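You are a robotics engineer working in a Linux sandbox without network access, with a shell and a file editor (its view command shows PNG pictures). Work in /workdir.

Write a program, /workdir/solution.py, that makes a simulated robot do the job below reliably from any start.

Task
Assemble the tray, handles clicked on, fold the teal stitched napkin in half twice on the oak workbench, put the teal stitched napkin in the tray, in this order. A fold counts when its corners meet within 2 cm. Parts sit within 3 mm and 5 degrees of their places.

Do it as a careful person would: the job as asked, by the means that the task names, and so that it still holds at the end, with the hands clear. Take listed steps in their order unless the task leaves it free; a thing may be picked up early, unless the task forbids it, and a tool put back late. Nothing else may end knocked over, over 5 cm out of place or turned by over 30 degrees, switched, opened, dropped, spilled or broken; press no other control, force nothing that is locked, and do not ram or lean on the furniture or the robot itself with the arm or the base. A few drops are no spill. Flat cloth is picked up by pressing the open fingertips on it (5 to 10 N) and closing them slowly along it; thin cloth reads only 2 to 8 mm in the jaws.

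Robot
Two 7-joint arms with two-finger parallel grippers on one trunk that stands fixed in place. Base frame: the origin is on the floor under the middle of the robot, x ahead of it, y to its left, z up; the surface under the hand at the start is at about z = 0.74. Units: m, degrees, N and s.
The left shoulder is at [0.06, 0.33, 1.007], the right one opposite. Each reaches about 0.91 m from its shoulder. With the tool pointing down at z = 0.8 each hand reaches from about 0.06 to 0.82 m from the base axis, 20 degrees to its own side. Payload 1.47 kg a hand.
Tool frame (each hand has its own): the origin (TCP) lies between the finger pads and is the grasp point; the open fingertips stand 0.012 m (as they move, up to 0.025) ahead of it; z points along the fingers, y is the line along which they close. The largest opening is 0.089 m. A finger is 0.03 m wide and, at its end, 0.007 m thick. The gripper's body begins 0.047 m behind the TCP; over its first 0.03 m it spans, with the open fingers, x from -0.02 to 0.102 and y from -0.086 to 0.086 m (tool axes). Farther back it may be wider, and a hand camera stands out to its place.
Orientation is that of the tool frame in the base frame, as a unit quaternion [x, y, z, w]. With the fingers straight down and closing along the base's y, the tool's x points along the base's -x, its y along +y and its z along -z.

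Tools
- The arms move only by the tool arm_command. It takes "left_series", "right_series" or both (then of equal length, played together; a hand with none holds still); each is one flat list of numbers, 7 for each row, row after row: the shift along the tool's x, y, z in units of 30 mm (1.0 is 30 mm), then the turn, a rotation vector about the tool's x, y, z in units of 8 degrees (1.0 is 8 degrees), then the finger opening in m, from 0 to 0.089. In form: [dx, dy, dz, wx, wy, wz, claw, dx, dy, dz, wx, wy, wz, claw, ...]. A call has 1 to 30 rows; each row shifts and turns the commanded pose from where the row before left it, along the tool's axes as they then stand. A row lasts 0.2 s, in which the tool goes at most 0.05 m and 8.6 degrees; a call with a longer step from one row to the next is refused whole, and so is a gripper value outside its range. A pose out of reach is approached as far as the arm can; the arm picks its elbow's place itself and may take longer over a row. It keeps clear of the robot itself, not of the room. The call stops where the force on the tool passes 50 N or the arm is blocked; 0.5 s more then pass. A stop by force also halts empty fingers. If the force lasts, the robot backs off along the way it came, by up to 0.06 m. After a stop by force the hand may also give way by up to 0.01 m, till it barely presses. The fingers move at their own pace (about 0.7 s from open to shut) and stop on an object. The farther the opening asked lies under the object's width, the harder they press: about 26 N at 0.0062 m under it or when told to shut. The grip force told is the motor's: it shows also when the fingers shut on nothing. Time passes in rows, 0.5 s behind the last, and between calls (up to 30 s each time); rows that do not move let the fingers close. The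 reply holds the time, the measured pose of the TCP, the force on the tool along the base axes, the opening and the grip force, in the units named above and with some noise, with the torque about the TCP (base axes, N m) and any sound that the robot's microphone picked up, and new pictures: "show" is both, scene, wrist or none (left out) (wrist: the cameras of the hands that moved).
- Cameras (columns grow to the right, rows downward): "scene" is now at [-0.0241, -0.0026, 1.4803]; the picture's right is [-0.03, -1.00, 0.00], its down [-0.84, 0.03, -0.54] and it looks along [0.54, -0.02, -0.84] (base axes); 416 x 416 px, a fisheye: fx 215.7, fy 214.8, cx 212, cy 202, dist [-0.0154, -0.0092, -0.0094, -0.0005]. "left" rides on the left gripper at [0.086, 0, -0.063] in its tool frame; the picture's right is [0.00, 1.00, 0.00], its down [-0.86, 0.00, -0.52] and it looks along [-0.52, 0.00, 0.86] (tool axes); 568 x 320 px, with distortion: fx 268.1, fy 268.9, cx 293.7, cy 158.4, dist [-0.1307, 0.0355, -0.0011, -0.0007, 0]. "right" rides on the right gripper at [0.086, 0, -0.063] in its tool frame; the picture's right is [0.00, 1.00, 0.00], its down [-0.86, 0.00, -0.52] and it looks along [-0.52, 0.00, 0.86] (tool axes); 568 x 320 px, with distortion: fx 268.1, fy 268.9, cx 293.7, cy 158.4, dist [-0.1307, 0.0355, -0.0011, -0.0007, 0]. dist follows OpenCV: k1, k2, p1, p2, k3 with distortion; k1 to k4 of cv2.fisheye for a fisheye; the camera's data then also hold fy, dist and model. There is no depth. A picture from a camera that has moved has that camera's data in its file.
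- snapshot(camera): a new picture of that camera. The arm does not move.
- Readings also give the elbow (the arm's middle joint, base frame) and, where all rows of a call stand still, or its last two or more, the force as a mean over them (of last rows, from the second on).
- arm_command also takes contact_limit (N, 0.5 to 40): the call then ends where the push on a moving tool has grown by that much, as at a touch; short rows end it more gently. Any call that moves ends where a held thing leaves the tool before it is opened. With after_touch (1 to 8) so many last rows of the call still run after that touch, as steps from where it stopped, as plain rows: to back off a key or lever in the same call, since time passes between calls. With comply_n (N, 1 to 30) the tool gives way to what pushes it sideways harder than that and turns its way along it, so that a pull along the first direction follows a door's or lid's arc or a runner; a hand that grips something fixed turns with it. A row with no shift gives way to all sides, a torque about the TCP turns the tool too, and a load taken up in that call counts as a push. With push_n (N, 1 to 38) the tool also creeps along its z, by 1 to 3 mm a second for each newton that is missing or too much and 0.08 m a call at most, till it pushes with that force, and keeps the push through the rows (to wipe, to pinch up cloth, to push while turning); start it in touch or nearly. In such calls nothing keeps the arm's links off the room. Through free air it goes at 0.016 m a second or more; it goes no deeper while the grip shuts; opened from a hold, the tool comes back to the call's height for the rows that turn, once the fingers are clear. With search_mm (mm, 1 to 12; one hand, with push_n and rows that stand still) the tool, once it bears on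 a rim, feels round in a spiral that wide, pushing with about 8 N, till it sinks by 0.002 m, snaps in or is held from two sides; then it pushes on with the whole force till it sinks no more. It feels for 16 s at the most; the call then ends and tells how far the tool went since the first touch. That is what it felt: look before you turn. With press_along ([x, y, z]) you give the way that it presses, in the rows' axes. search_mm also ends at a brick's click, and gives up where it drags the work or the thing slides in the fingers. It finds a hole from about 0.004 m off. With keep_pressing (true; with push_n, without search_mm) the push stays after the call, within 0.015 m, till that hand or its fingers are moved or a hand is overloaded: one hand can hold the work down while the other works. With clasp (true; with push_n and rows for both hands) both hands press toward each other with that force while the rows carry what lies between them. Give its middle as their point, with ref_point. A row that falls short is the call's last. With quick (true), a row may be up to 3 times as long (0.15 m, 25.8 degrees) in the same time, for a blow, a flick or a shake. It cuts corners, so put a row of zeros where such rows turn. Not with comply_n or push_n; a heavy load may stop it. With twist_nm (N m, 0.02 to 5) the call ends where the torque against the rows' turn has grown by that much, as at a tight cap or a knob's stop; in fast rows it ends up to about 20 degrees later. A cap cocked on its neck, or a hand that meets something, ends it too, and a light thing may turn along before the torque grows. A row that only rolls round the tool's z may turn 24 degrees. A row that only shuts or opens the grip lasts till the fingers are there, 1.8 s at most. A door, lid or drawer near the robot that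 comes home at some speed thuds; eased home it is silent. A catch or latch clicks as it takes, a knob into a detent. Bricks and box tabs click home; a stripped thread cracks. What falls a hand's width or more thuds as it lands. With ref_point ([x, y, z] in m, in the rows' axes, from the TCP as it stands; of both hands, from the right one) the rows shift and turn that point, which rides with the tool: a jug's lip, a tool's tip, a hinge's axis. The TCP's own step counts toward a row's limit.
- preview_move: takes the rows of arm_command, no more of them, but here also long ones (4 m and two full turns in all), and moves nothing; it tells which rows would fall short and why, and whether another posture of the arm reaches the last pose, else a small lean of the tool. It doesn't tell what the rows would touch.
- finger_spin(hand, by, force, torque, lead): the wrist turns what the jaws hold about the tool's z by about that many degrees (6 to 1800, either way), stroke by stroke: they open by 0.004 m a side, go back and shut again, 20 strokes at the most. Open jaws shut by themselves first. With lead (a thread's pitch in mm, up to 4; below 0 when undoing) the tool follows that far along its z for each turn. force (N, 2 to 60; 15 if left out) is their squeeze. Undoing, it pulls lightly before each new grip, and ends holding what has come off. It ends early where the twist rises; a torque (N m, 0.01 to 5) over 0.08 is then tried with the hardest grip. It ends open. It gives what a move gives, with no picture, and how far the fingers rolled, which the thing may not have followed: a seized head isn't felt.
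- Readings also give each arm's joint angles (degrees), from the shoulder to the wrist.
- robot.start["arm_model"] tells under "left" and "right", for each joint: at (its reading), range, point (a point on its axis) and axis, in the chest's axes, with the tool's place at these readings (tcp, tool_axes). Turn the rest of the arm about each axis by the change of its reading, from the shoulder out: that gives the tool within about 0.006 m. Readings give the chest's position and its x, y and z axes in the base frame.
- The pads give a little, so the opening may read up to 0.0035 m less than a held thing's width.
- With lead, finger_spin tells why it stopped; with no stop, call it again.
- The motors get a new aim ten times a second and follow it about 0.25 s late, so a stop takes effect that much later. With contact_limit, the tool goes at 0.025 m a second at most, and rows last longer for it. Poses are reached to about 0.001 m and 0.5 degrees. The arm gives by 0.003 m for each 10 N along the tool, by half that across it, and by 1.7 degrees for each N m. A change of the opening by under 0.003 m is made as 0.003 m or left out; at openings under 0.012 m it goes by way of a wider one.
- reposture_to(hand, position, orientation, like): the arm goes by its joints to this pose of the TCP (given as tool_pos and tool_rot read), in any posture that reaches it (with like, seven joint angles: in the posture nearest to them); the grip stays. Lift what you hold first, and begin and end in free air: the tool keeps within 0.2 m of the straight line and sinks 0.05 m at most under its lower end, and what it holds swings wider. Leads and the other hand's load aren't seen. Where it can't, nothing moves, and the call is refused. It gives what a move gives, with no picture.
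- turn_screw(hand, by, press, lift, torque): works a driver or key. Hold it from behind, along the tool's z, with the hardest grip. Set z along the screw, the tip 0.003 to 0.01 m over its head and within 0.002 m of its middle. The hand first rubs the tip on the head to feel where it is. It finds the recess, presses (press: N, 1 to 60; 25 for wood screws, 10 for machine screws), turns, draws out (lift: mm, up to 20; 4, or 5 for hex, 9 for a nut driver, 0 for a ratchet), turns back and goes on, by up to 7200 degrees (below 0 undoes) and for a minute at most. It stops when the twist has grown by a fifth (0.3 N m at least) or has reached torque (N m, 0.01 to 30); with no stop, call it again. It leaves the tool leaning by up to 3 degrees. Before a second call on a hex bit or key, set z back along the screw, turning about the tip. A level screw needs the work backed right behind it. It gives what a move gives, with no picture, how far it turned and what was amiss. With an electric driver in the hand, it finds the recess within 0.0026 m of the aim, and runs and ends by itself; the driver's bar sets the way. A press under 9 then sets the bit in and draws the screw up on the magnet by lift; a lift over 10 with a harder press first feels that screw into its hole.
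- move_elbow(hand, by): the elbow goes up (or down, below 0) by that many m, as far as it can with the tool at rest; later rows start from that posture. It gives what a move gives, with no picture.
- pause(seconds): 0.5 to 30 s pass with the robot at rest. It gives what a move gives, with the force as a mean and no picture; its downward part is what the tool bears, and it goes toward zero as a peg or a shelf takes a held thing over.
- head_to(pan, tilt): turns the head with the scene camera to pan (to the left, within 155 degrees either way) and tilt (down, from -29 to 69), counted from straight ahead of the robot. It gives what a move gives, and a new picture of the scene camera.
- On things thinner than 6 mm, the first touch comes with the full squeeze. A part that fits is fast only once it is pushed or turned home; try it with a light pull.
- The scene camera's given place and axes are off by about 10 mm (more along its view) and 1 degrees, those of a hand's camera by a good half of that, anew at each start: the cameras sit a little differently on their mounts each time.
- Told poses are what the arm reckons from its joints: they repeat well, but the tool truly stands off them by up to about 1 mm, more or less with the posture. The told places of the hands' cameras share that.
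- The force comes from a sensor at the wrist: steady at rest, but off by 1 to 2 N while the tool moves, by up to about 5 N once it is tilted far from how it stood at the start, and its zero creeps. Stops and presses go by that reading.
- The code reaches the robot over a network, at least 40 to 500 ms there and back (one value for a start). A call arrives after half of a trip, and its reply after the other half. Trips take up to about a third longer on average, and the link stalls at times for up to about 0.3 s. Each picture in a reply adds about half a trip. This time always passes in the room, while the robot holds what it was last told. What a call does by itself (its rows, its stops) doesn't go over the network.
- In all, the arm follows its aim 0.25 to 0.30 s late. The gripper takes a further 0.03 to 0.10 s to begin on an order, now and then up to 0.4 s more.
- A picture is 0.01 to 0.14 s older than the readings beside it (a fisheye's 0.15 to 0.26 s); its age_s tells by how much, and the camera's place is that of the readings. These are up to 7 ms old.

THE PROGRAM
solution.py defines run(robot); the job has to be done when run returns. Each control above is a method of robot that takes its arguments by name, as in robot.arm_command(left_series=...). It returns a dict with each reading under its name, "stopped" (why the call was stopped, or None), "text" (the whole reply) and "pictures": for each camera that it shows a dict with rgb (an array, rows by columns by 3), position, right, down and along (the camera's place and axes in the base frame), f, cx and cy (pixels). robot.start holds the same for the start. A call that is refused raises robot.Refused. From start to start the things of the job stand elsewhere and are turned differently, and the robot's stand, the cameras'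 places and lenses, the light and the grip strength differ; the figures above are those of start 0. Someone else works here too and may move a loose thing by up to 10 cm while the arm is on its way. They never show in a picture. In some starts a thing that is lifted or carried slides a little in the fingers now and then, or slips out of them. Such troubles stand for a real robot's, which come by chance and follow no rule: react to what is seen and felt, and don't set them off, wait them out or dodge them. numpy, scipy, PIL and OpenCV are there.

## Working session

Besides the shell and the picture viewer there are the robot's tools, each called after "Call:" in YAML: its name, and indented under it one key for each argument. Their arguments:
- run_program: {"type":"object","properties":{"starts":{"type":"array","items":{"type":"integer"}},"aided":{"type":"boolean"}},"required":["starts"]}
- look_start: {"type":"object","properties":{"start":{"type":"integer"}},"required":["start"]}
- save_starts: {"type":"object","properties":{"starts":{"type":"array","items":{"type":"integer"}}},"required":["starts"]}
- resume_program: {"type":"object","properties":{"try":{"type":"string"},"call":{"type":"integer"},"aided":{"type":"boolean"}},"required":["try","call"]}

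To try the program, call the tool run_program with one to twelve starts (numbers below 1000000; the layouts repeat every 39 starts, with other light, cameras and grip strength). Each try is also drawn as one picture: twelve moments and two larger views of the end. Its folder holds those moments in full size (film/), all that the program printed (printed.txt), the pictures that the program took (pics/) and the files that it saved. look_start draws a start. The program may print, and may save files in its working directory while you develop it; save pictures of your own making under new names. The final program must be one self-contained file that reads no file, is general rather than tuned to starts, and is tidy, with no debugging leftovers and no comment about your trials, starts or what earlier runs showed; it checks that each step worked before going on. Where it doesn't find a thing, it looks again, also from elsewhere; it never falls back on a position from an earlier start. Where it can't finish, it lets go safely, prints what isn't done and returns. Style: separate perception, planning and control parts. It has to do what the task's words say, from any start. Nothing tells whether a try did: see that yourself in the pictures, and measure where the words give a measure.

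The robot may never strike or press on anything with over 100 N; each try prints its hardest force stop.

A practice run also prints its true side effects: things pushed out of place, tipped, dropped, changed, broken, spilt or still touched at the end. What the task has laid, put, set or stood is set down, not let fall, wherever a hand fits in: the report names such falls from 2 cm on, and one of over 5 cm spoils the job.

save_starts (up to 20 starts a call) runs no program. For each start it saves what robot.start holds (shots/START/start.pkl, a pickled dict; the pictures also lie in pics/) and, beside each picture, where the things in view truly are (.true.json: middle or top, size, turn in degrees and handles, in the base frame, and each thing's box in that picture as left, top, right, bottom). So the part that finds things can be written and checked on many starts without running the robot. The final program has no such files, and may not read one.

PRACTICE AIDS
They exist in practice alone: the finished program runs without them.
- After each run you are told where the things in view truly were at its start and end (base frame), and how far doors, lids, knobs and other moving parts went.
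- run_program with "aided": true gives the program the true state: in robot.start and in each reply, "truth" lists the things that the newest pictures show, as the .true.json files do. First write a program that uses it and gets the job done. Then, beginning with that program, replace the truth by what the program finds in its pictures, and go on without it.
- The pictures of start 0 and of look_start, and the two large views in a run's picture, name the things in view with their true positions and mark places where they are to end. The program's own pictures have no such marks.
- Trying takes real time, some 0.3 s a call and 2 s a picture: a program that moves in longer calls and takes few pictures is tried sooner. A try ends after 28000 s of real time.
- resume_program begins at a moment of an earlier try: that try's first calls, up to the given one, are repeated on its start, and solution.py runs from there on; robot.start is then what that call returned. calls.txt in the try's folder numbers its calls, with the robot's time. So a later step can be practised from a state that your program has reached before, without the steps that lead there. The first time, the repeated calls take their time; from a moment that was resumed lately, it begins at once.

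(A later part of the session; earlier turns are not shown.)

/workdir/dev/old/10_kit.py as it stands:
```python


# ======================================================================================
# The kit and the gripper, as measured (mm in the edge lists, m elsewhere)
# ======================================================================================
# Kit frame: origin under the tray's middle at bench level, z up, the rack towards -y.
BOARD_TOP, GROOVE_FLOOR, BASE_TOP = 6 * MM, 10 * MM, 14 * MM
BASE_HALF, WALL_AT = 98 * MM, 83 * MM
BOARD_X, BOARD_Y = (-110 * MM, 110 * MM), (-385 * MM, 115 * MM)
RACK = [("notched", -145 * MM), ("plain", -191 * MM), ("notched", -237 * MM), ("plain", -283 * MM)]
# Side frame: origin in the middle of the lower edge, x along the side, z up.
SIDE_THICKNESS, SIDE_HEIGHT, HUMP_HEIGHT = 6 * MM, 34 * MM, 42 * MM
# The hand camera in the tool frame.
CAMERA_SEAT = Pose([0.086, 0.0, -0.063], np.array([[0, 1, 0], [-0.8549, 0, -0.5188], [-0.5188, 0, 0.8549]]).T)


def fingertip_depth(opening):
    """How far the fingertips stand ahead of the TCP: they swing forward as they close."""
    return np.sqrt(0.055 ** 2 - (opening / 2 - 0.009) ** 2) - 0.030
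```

```bash
cd /workdir && ls src dev && wc -l src/*.py && cat src/00_head.py src/10_kit.py src/35_cloth.py src/45_cloth_plan.py
```

```text
dev:
brief.sh
build.sh
c0.npy
cl.sh
devtools.py
dv.py
ev.sh
kin0.py
last.sh
lastpic.sh
lg.sh
lib0.py
logs.sh
m0.png
m1.png
meas.py
mont.py
multi.sh
old
pk.py
queue.txt
sol.py
sq.sh
summ.py
summ.txt
summ2.py
t0.png
t1.png
t2.png
t3.png
t_calib.py
t_col.py
t_col2.py
t_h.py
t_hang.py
t_kit.py
t_m.py
t_n0.py
t_n1.py
t_o1.py
t_plan.py
t_side.py
t_slide.py
v.png
v2.png
x_calib.py
x_h1.py
x_h2.py
x_n1.py
x_n10.py
x_n11.py
x_n12.py
x_n2.py
x_n3.py
x_n4.py
x_n5.py
x_n6.py
x_n7.py
x_n8.py
x_n9.py
x_p.py
x_p1.py
x_p2.py
x_p3.py
x_p4.py
x_push.py
x_q1.py
x_r.py
x_s1.py
x_s2.py
x_s3.py
x_s4.py
x_side1.py
xl.py
xm.py
xn.py
xq.py
xs.py
xt.py

src:
00_head.py
10_kit.py
20_camera.py
30_find.py
35_cloth.py
40_plan.py
45_cloth_plan.py
50_control.py
60_tray.py
70_napkin.py
90_run.py
   160 src/00_head.py
   108 src/10_kit.py
   216 src/20_camera.py
   340 src/30_find.py
    67 src/35_cloth.py
   258 src/40_plan.py
    59 src/45_cloth_plan.py
   217 src/50_control.py
   425 src/60_tray.py
   227 src/70_napkin.py
    13 src/90_run.py
  2090 total
"""Assemble the napkin tray, click its handles on, fold the napkin twice and lay it in the tray.

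Lengths are in metres and angles in degrees; the outlines of parts are listed in millimetres.
"""
import functools
import itertools

import cv2
import numpy as np
from scipy.ndimage import map_coordinates
from scipy.optimize import least_squares
from scipy.spatial.transform import Rotation

MM = 0.001
X, Y, Z = np.eye(3)
RANDOM = np.random.default_rng(0)


class Failed(Exception):
    """The job cannot go on."""


class Mishap(Exception):
    """One attempt at a step went wrong; the step may be tried again."""


# ======================================================================================
# Geometry
# ======================================================================================
def length(v):
    return np.linalg.norm(v, axis=-1)


def unit(v):
    return np.asarray(v, float) / np.maximum(length(v), 1e-12)[..., None]


def rotation(vector):
    return cv2.Rodrigues(np.asarray(vector, float))[0]


def rotation_vector(matrix):
    return Rotation.from_matrix(matrix).as_rotvec()


def turn(axis, degrees):
    return rotation(unit(axis) * np.radians(degrees))


def wrap(degrees):
    return (degrees + 180.0) % 360.0 - 180.0


def heading(v):
    return np.degrees(np.arctan2(v[1], v[0]))


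def direction(degrees):
    return np.array([np.cos(np.radians(degrees)), np.sin(np.radians(degrees)), 0.0])


def angle_between(a, b):
    return np.degrees(np.arccos(np.clip(unit(a) @ unit(b), -1.0, 1.0)))


def at_level(point, z):
    return np.array([point[0], point[1], z])


class Pose:
    """A rigid frame: position p and axes R (columns)."""

    def __init__(self, p=(0, 0, 0), R=np.eye(3)):
        self.p, self.R = np.array(p, float), np.array(R, float)

    def __matmul__(self, other):
        return Pose(self.p + self.R @ other.p, self.R @ other.R)

    def __call__(self, points):
        return np.asarray(points, float) @ self.R.T + self.p

    def inv(self):
        return Pose(-self.R.T @ self.p, self.R.T)

    def shifted(self, shift):
        return Pose(self.p + shift, self.R)

    def raised(self, height):
        return self.shifted(Z * height)

    def turned(self, axis, degrees, about=None):
        about = self.p if about is None else about
        R = turn(axis, degrees)
        return Pose(about + R @ (self.p - about), R @ self.R)

    def nudged(self, six):
        """This pose after a small shift and turn given in its own axes."""
        return self @ Pose(six[:3], rotation(six[3:6]))

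    def reversed(self):
        """This pose turned half round about its own z."""
        return Pose(self.p, self.R * [-1, -1, 1])

    def upright(self):
        return Pose(self.p, turn(Z, self.yaw))

    @property
    def yaw(self):
        return heading(self.R[:, 0])

    @property
    def tilt(self):
        return angle_between(self.R[:, 2], Z)


def tool_axes(facing, pitch=0.0):
    """Fingers down, the camera's side towards `facing`; pitch swings the fingertips that way."""
    return turn(Z, facing) @ np.diag([1.0, -1.0, -1.0]) @ turn(Y, pitch)


class Box:
    """A solid block between two corners (mm) of a frame."""

    def __init__(self, frame, corner, opposite):
        corner, opposite = np.array(corner) * MM, np.array(opposite) * MM
        self.pose, self.half = frame @ Pose((corner + opposite) / 2), np.abs(opposite - corner) / 2
        self.to_own, extent = self.pose.inv(), np.abs(self.pose.R) @ self.half
        self.low, self.high = self.pose.p - extent, self.pose.p + extent

    def distance(self, points):
        """How far the points are outside the block; below zero inside it."""
        excess = np.abs(self.to_own(points)) - self.half
        return length(np.maximum(excess, 0.0)) + np.minimum(excess.max(-1), 0.0)

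    def hides(self, eye, points):
        start = self.to_own(eye)
        step = self.to_own(points) - start
        step[np.abs(step) < 1e-9] = 1e-9
        near, far = (-self.half - start) / step, (self.half - start) / step
        enter, leave = np.minimum(near, far).max(-1), np.maximum(near, far).min(-1)
        return (enter < leave) & (enter > 0) & ((1 - enter) * length(step) > 2 * MM)

    def skin(self, spacing):
        ticks = [np.linspace(-h, h, int(np.ceil(2 * h / spacing)) + 1) for h in self.half]
        grid = np.stack(np.meshgrid(*ticks), -1).reshape(-1, 3)
        return self.pose(grid[(np.abs(grid) > self.half - 1e-9).any(1)])


def hidden_by(boxes, eye, points):
    hidden = np.zeros(np.shape(points)[:-1], bool)
    for box in boxes:
        hidden |= box.hides(eye, points)
    return hidden


def keeps_clear(points, boxes, margin):
    """Whether all the points are at least the margin away from all the boxes."""
    low, high = points.min(0) - margin, points.max(0) + margin
    return not any((box.low < high).all() and (box.high > low).all() and box.distance(points).min() < margin
                   for box in boxes)


# ======================================================================================
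# Models of the gripper and of the tray kit
# ======================================================================================
BENCH_LEVEL = 0.74
WIDE_OPEN = 0.089
CAMERA_SEAT = Pose([0.086, 0.0, -0.063], np.array([[0, 1, 0], [-0.8549, 0, -0.5188], [-0.5188, 0, 0.8549]]).T)


def fingertip_depth(opening):
    """How far the fingertips stand ahead of the TCP: they swing forward as they close."""
    return np.sqrt(0.055 ** 2 - (opening / 2 - 0.009) ** 2) - 0.030


def finger_boxes(tool, opening):
    tip, inner = fingertip_depth(opening) / MM, opening / 2 / MM
    steps = [(15, 7, tip, tip - 17), (15, 11.5, tip - 17, tip - 40), (17, 25, tip - 40, tip - 57), (19, 38, tip - 57, -47)]
    return [Box(tool, (-half, side * inner, front), (half, side * (inner + thickness), back))
            for half, thickness, front, back in steps for side in (-1, 1)]


def body_boxes(tool):
    return [Box(tool, (-20, -86, -47), (20, 86, -77)), Box(tool, (20, -50, -47), (106, 50, -90)),
            Box(tool, (-48, -60, -77), (55, 60, -270))]


@functools.lru_cache(maxsize=64)
def gripper_outline(opening):
    """Points on the gripper's surface, in the tool frame."""
    return np.concatenate([box.skin(5 * MM) for box in finger_boxes(Pose(), opening)]
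                          + [box.skin(20 * MM) for box in body_boxes(Pose())])


class Part:
    """A side or a handle. Its frame: the middle of its lower edge, x along it, z up."""

    SHAPES = {
        "plain side": [((-98, -3, 0), (98, 3, 34))],
        "notched side": [((-98, -3, 0), (98, 3, 34)), ((22.5, -3, 34), (46, 3, 42)), ((-46, -3, 34), (-22.5, 3, 42))],
        "handle": [((-22, -5, 0), (22, 5, 14)), ((14.5, -2.5, 14), (19.5, 2.5, 33)),
                   ((-19.5, -2.5, 14), (-14.5, 2.5, 33)), ((-17, -2.5, 30.5), (17, 2.5, 35.5))]}

    def __init__(self, kind, pose, place=None):
        self.kind, self.pose, self.place = kind, pose, place
        self.fitted = self.held = False
        self.outline = np.concatenate([box.skin(6 * MM) for box in self.boxes(Pose())])
        self.thickness = 10 * MM if kind == "handle" else 6 * MM
        self.centre = Z * 17 * MM

    def boxes(self, pose=None):
        return [Box(pose or self.pose, *corners) for corners in self.SHAPES[self.kind]]

    @property
    def middle(self):
        return self.pose(self.centre)


class Kit:
    """The parts board with all that is on it. Its frame: under the tray's middle, the rack towards -y."""

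    BOARD, BASE = ((-110, -385, 0), (110, 115, 6)), ((-106, -106, 6), (106, 106, 14))
    RACK, LEVELS = (-145, -191, -237, -283), (0, 6, 10, 14)
    FLOOR, WALL_AT, WALL_TOP = 14 * MM, 83 * MM, 44 * MM
    SEATS = (Pose([0, 0.083, 0.034]), Pose([0, -0.083, 0.034]))

    def __init__(self, pose):
        self.pose, self.handles = pose, []
        orders = [("plain side", self.RACK[1], 90), ("plain side", self.RACK[3], -90),
                  ("notched side", self.RACK[0], 180), ("notched side", self.RACK[2], 0)]
        self.sides = [Part(kind, pose @ Pose([0, y * MM, 6 * MM]),
                           Pose(R=turn(Z, yaw)) @ Pose([0, -self.WALL_AT, 10 * MM])) for kind, y, yaw in orders]

    @property
    def level(self):
        return self.pose.p[2]

    @property
    def parts(self):
        return self.sides + self.handles

    def move_to(self, pose):
        """Take a new estimate of the frame; what rests on the board goes with it."""
        board, change, self.pose = Box(self.pose, *self.BOARD), pose @ self.pose.inv(), pose
        for part in self.parts:
            if not part.held and board.distance(at_level(part.middle, self.level)) < 5 * MM:
                part.pose = change @ part.pose

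    def floors(self):
        bench = Box(Pose([0, 0, self.level]), (-2000, -2000, -200), (2000, 2000, 0))
        return [bench, Box(self.pose, *self.BOARD), Box(self.pose, *self.BASE)]

    def settled(self, part, pose):
        """The pose, lifted out of the floor under it if it sinks in a little."""
        points = self.pose.inv()(pose(part.outline)) / MM
        x, y = np.abs(points[:, 0]), points[:, 1]
        floor = np.select([np.maximum(x, np.abs(y)) < 96, (x < 108) & (y > -383) & (y < 113)], [14, 6], 0)
        return pose.raised(np.clip((floor - points[:, 2]).max(), 0.0, 2.5) * MM)

    def uprights(self, without=None):
        blocks = [((47 * a, y + 3.6 * b, 6), (63 * a, y + 8.8 * b, 18))
                  for y in self.RACK for a in (-1, 1) for b in (-1, 1)]
        pegs = [((32 * a, -338, 6), (64 * a, -332, 22)) for a in (-1, 1)]
        return ([Box(self.pose, *corners) for corners in blocks + pegs]
                + [box for part in self.parts if part is not without for box in part.boxes()])

    def solids(self, without=None):
        return self.floors() + self.uprights(without)


# ======================================================================================
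# Perception: the napkin
# ======================================================================================
CLOTH_LEVEL = BENCH_LEVEL + 1.5 * MM


class Outline:
    """The napkin's rim as one view shows it, with the least rectangle round it (its x roughly ahead)."""

    def __init__(self, rim, is_edge):
        self.edge, self.is_whole = rim[is_edge], bool(is_edge.all())
        flat = rim[:, :2].astype(np.float32)
        centre, size, angle = cv2.minAreaRect(flat)
        quarters = round(angle / 90)
        self.frame = Pose([*centre, rim[0, 2]], turn(Z, angle - 90 * quarters))
        self.size = np.roll(size, quarters)
        self.area = cv2.contourArea(flat)

    def extent(self, ray, band=8 * MM):
        """How far the napkin reaches along the x axis of the frame `ray`."""
        points = ray.inv()(self.edge)
        along = points[(np.abs(points[:, 1]) < band) & (points[:, 0] > 0), 0]
        if len(along) < 4:
            raise Mishap("an edge of the napkin is not where it was")
        return np.median(along[along > along.max() - 4 * MM])

    def centred(self, ray):
        """The frame shifted along its x axis to midway between two edges."""
        return ray @ Pose(X * (self.extent(ray) - self.extent(ray.reversed())) / 2)

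    def centre_line(self):
        """For a napkin halved towards the robot: the frame along its middle, parallel to its corners, x to the left."""
        rays = [(self.frame @ Pose(Y * y)).reversed() for y in (-0.105, 0.105)]
        right, left = (ray(X * self.extent(ray)) for ray in rays)
        line = Pose((left + right) / 2, turn(Z, heading(left - right)))
        return self.centred(line @ Pose([0.0, -self.size[1] / 4, MM]))

    def covers(self, size, slack):
        """Whether it is a rectangle of about this size."""
        return bool(np.all(np.abs(self.size - size) < slack) and self.area > 0.8 * self.size.prod())


def find_outline(view, kit, level=CLOTH_LEVEL):
    """The outline of the broadest white patch in the view, or None."""
    red, blue, light = view.colours()
    board = view.silhouette(Box(kit.pose, *Kit.BOARD)) > view.silhouette(Box(kit.pose, *Kit.BASE))
    covered = grown(board, 2) | grown(sum(view.silhouette(box) for box in view.fingers), 4)
    white = ((blue - red > 0.27) & (light > -0.3) & ~covered).astype(np.uint8)
    depth = cv2.distanceTransform(white, cv2.DIST_L2, 3)
    if depth.max() < 12:
        return None
    labels = cv2.connectedComponents(white)[1]
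    patch = (labels == labels.flat[np.argmax(depth)]).astype(np.uint8)
    rim = cv2.findContours(patch, cv2.RETR_EXTERNAL, cv2.CHAIN_APPROX_NONE)[0][0][:, 0]
    return Outline(view.on_level(rim, level), view.inside(rim) & ~grown(covered, 1)[rim[:, 1], rim[:, 0]])


def bench_front(view, y):
    """How near to the robot the bench comes, at about this y."""
    red, blue, light = view.colours()
    bare, points = view.from_above((np.hypot(red, blue) < 0.15) & (light > -0.5), np.array([0.35, y, BENCH_LEVEL]), 0.25, 4 * MM)
    rows = np.flatnonzero((bare[:, 40:-40] > 0.5).mean(1) > 0.5)
    if len(rows) < 5:
        raise Mishap("the bench's edge is not in sight")
    return points[rows[0], 0, 0]


# ======================================================================================
# Planning: the napkin
#
# The first fold is made by pinching the fold line and lifting it, so that the halves hang side
# by side, and trailing them down. For the second, one end is pinched and turned over on to the
# other; the hem that the pinch leaves is then stroked out.
# ======================================================================================
class Layout:
    """Where the napkin is folded: beside the board, near the bench's front edge."""

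    def __init__(self, kit, front):
        y = self.lane(kit)
        self.open = Pose([front + 0.2, y, CLOTH_LEVEL])
        self.first_crease = Pose([front + 0.185, y, CLOTH_LEVEL])

    @staticmethod
    def lane(kit):
        return Box(kit.pose, *Kit.BOARD).high[1] + 0.138


def tool_on(point, facing, opening):
    """The upright tool with its fingertips at the point."""
    return Pose(point + Z * fingertip_depth(opening), tool_axes(facing))


def plan_drape(fold_line, crease, drop, lean=10.0, trail=0.03):
    """Frames that the fold line goes through: up and over, down to the crease's place, and away when let go.

    The cloth hangs `drop` below the fingers, and it is laid along the crease frame's x.
    """
    def at(x, height, leaning=0.0):
        return crease @ Pose([x, 0.0, height], turn(Y, leaning))

    back, high = -drop - trail - 0.02, drop + 0.02
    start, swing = at(back, high), wrap(crease.yaw - fold_line.yaw)
    over = [Pose(at_level(fold_line.p + t * (start.p - fold_line.p), start.p[2]), turn(Z, fold_line.yaw + t * swing))
            for t in np.linspace(0.0, 1.0, 5)]
    down = [at(back + 0.005, drop + 0.004), at(back + 0.035, drop - 0.012), at(back + 0.035 + 0.6 * drop, 0.45 * drop, lean / 2),
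            at(0.01 - trail, 0.025, lean), at(-0.008, 0.016, lean), at(0.0, 0.008, lean)]
    return over, down, [at(0.04, 0.008, lean), at(0.045, 0.06)]


def plan_turnover(start, end, stages, lean=20.0):
    """Frames on the arch over which a pinched end goes; the stages run from 0 to 1."""
    height = 0.45 * length(end.p - start.p)
    return [Pose(start.p + (end.p - start.p) * (1 - np.cos(t * np.pi)) / 2 + Z * (height * np.sin(t * np.pi) + 0.01 * t),
                 start.R @ turn(Y, -lean * t)) for t in stages]


def plan_carry(reach, square, floor, opening):
    """The tool's poses for taking the folded napkin up and for setting it down in the middle of the tray's floor.

    The pinch runs along the diagonal, nearer to the loose corners, so that it holds all layers together.
    """
    take = tool_on(square.frame([-0.018, -0.018, 2.5 * MM]), square.frame.yaw + 45, opening)
    gives = [floor @ Pose(R=turn(Z, 90 * k)) @ square.frame.inv() @ take for k in range(4)]
    return take, min(gives, key=lambda give: abs(reach.roll(give)))
```

```bash
cd /workdir && cat src/70_napkin.py src/90_run.py
```

```text
# ======================================================================================
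# The job: the napkin
# ======================================================================================
class NapkinFolder:
    """Draws the napkin near, folds it with both hands, again with the left one, and lays it in the tray."""

    ATTEMPTS = 16
    FINE, DOUBLE, BROAD = 0.025, 0.04, 0.075  # finger openings for pinching one, two and four layers
    BIAS = {"left": -0.5 * MM, "right": -2 * MM}
    FLAP, SLACK, STROKE = 0.032, 7.5 * MM, 5

    def __init__(self, place, scout):
        self.place, self.scout, self.link = place, scout, place.link
        self.left, self.right = place.left, place.right
        self.layout = self.side = self.last_seen = None
        self.strokes = []

    @property
    def kit(self):
        return self.place.kit

    # ---- the steps --------------------------------------------------------------------
    def fold(self):
        self.retry(self.next_fold)

    def put_in_tray(self):
        self.retry(self.carry)

    def retry(self, step):
        """Repeat a step until it tells that all is done, letting go after each mishap."""
        reason = "the napkin would not lie as it should"
        for attempt in range(self.ATTEMPTS):
            try:
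                if step(attempt):
                    return
            except Mishap as mishap:
                print(f"Mishap: {mishap}.")
                reason = mishap
                self.let_go()
        raise Failed(reason)

    def next_fold(self, attempt):
        """Look at the napkin and do what is due; tells whether it is folded twice."""
        self.place.park(self.right)
        if not self.layout:
            y = Layout.lane(self.kit)
            view = self.place.look_at(self.left, np.array([0.32, y, BENCH_LEVEL]), 0.32, 0)
            self.layout = Layout(self.kit, bench_front(view, y))
        outline = self.find()
        self.side = self.side or np.sqrt(outline.area)
        if outline.covers([self.side, self.side], 0.02):
            off = self.layout.open.inv() @ outline.frame
            if length(off.p) > 0.012 or abs(off.yaw) > 5:
                self.draw(outline, self.layout.open)
            else:
                self.fold_first(outline)
        elif outline.covers([self.side / 2, self.side], 0.025):
            self.fold_second(outline)
        elif outline.covers([self.side / 2, self.side / 2], 0.035):
            if not self.strokes:
                return True
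            self.stroke(outline, self.strokes.pop(0))
        else:
            raise Failed("the napkin lies crumpled")
        return False

    # ---- looking ----------------------------------------------------------------------
    def find(self):
        """The napkin's whole outline, seen from straight above."""
        y = Layout.lane(self.kit)
        places = [[self.kit.pose.p[0], y + 0.05], [0.45, y], [0.42, 0.0], [0.72, y + 0.1], [0.45, y + 0.2], [0.4, -0.15]]
        for target in ([] if self.last_seen is None else [self.last_seen]) + places:
            distance = 0.3 if target is self.last_seen else 0.4
            for _ in range(3):
                outline = find_outline(self.place.look_at(self.left, at_level(target, CLOTH_LEVEL), distance, 0), self.kit)
                if outline is None:
                    break
                is_centred = length(outline.frame.p[:2] - target[:2]) < 0.04
                target = outline.frame.p
                if outline.is_whole and is_centred:
                    self.last_seen = target
                    return outline
                distance = 0.3 if outline.is_whole else 0.4
        raise Mishap("the napkin is not in sight")

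    def outline_under(self, arm):
        outline = find_outline(arm.look(), self.kit)
        if outline is None:
            raise Mishap("the napkin is not where it was")
        return outline

    # ---- working the cloth --------------------------------------------------------------
    def draw(self, outline, goal):
        """Press the open fingers on the napkin's near edge and slide it to the goal."""
        arm, hold = self.left, tool_on(X * (0.022 - outline.size[0] / 2), 0, WIDE_OPEN)
        self.hover(arm, outline.frame @ hold, WIDE_OPEN)
        arm.move((outline.frame @ hold).raised(3 * MM))
        arm.press_down(4)
        end = goal @ hold
        arm.move(Pose(at_level(end.p, arm.pose.p[2]), end.R), step=0.012, push_n=4)
        self.rise([arm], 0.05)
        self.last_seen = goal.p

    def fold_first(self, outline):
        frame, reach = outline.frame, outline.size[1] / 2 - 0.018
        tools = {}
        for arm, y in ((self.left, reach), (self.right, -reach)):
            guess = outline.centred(frame @ Pose(Y * y))
            self.hover(arm, tool_on(guess.p, frame.yaw + 90, self.FINE), self.FINE)
            middle = self.outline_under(arm).centred(guess)
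            if length(middle.p - guess.p) > 5 * MM:
                raise Mishap("the napkin is not where it was")
            tools[arm] = tool_on(middle(X * self.BIAS[arm.hand]), frame.yaw + 90, self.FINE)
        self.pinch(tools, 8)
        if min(arm.width for arm in tools) < 0.8 * MM:
            raise Mishap("a hand got no hold of the napkin")
        self.drape(tools, frame, self.layout.first_crease, self.FINE)

    def fold_second(self, outline):
        arm, line, opening = self.left, outline.centre_line(), self.DOUBLE
        half = outline.extent(line)
        self.hover(arm, tool_on(line(X * (half - self.FLAP)), line.yaw - 90, opening), opening)
        end = self.outline_under(arm).extent(line)
        if abs(end - half) > 6 * MM:
            raise Mishap("the napkin is not where it was")
        start = line @ Pose(X * (end - self.FLAP))
        self.pinch({arm: tool_on(start.p, line.yaw - 90, opening)}, 10)
        hold = start.inv() @ arm.pose

        def goal(rest):
            """Where the pinch belongs when so much of the strip lies ahead of it."""
            return start @ Pose([2 * (half - rest) + self.SLACK, 2 * MM, 0.0])

        def follow(frames):
            arm.move(*[frame @ hold for frame in frames], step=0.012, rest=2)

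        rising = plan_turnover(start, goal(2 * half - self.FLAP - 0.015), [0.1, 0.2, 0.35, 0.5])
        follow(rising)
        halfway = self.outline_under(arm)
        if arm.width < 1.5 * MM or halfway.extent(line, 0.1) > half - 0.025:
            follow([*rising[::-1], start.raised(5 * MM)])
            raise Mishap("a layer of the napkin stayed behind")
        over = goal(end - self.FLAP + halfway.extent(line.reversed()))
        follow(plan_turnover(start, over, [0.65, 0.8, 0.9, 1.0]))
        self.work_fingers([arm], [0.03] * 4)
        arm.move((over @ hold).shifted(0.06 * Z - 0.01 * line.R[:, 0]), step=0.008)
        self.last_seen, self.strokes = line(-X * half / 2), [-0.03, 0.035]

    def stroke(self, outline, aside):
        """Pin the quartered napkin with one fingertip, and sweep the other out over its loose ends."""
        arm, openings = self.left, np.linspace(0.012, WIDE_OPEN, 13)
        tool = tool_on(outline.frame([aside, 0.082 - outline.size[1] / 2, 4 * MM]), outline.frame.yaw, openings[0])
        self.hover(arm, tool, openings[0])
        arm.move(tool.raised(4 * MM))
        self.work_fingers([arm], [openings[0]] * 5, push_n=self.STROKE)
        sweep = (openings[1] - openings[0]) / 2 / 0.03
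        self.link.play({arm: [[0.0, sweep, 0.0, 0.0, 0.0, 0.0, opening] for opening in openings[1:]]}, push_n=self.STROKE)
        arm.opening = WIDE_OPEN
        self.rise([arm], 0.03)

    def carry(self, attempt):
        arm = self.right
        square = self.find()
        self.place.park(self.left)
        self.scout.locate_tray()
        take, give = plan_carry(arm.reach, square, self.kit.pose.raised(Kit.FLOOR + 1.5 * MM), self.BROAD)
        self.hover(arm, take, self.BROAD)
        self.pinch({arm: take}, 6, 4 * MM)
        give = give.raised(arm.pose.p[2] - take.p[2])
        arm.move(arm.pose.raised(0.16), give.raised(0.146), step=0.02, rest=3)
        arm.move(give.raised(0.02), give.raised(5 * MM), step=0.012)
        self.work_fingers([arm], [0.0] * 4, push_n=6)
        self.unpinch([arm], self.BROAD)
        self.rise([arm], 0.06)
        self.place.park(arm)
        return True

    def hover(self, arm, tool, opening):
        arm.opening = opening
        self.place.travel(arm, tool.raised(0.04), rest=2)

    def rise(self, arms, height):
        self.link.move({arm: [arm.pose.raised(height)] for arm in arms})

    def work_fingers(self, arms, openings, **options):
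        self.link.play({arm: [[0.0] * 6 + [float(opening)] for opening in openings] for arm in arms}, **options)
        for arm in arms:
            arm.opening = float(openings[-1])

    def pinch(self, tools, push, pace=3 * MM):
        opening = next(iter(tools)).opening
        self.link.move({arm: [tool.raised(0.02), tool.raised(4 * MM)] for arm, tool in tools.items()})
        self.work_fingers(tools, [opening] * 5, push_n=push)
        self.work_fingers(tools, [*np.arange(opening - pace, 0.011, -pace), 0.0, 0.0, 0.0], push_n=push)

    def unpinch(self, arms, opening):
        """Undo a pinch: the opening fingertips smooth the cloth out again."""
        self.work_fingers(arms, np.arange(0.012, opening + 5 * MM, 4 * MM), push_n=6)
        self.rise(arms, 0.03)

    def drape(self, arms, fold_line, crease, opening):
        """Lift the pinched fold line, trail the cloth down with its crease at the given place, and let go."""
        holds = {arm: fold_line.inv() @ arm.pose for arm in arms}
        holds = {arm: hold.shifted(Y * np.sign(hold.p[1]) * 1.5 * MM) for arm, hold in holds.items()}

        def follow(frames, **options):
            self.link.move({arm: [frame @ hold for frame in frames] for arm, hold in holds.items()}, **options)

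        over, down, away = plan_drape(fold_line, crease, self.side / 2 + 4 * MM - 0.4 * opening)
        self.last_seen = crease(-X * self.side / 4)
        follow(over, step=0.02, rest=3)
        follow(down, step=0.015, rest=1)
        for arm in arms:
            arm.opening = 0.025
        self.link.play({arm: arm.still(3) for arm in arms})
        follow(away, step=0.01)

    def let_go(self):
        """Smooth out what the fingers hold on the bench, and lift the hands off it."""
        low = [arm for arm in (self.left, self.right) if arm.pose.p[2] < BENCH_LEVEL + 0.05]
        pinching = [arm for arm in low if arm.opening == 0.0]
        if pinching:
            self.unpinch(pinching, self.FINE)
        if low:
            self.rise(low, 0.04)


def run(robot):
    place = Workplace(robot)
    tray = TrayBuilder(place, Scout(place))
    steps = [("looking over the bench", tray.survey), ("fitting the tray's sides", tray.fit_sides),
             ("clicking the handles on", tray.fit_handles)]
    for done, (_, step) in enumerate(steps):
        try:
            step()
        except (Failed, Mishap) as reason:
            print(f"Stopped: {reason}. Not done: {', '.join(name for name, _ in steps[done:])}.")
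            return
```

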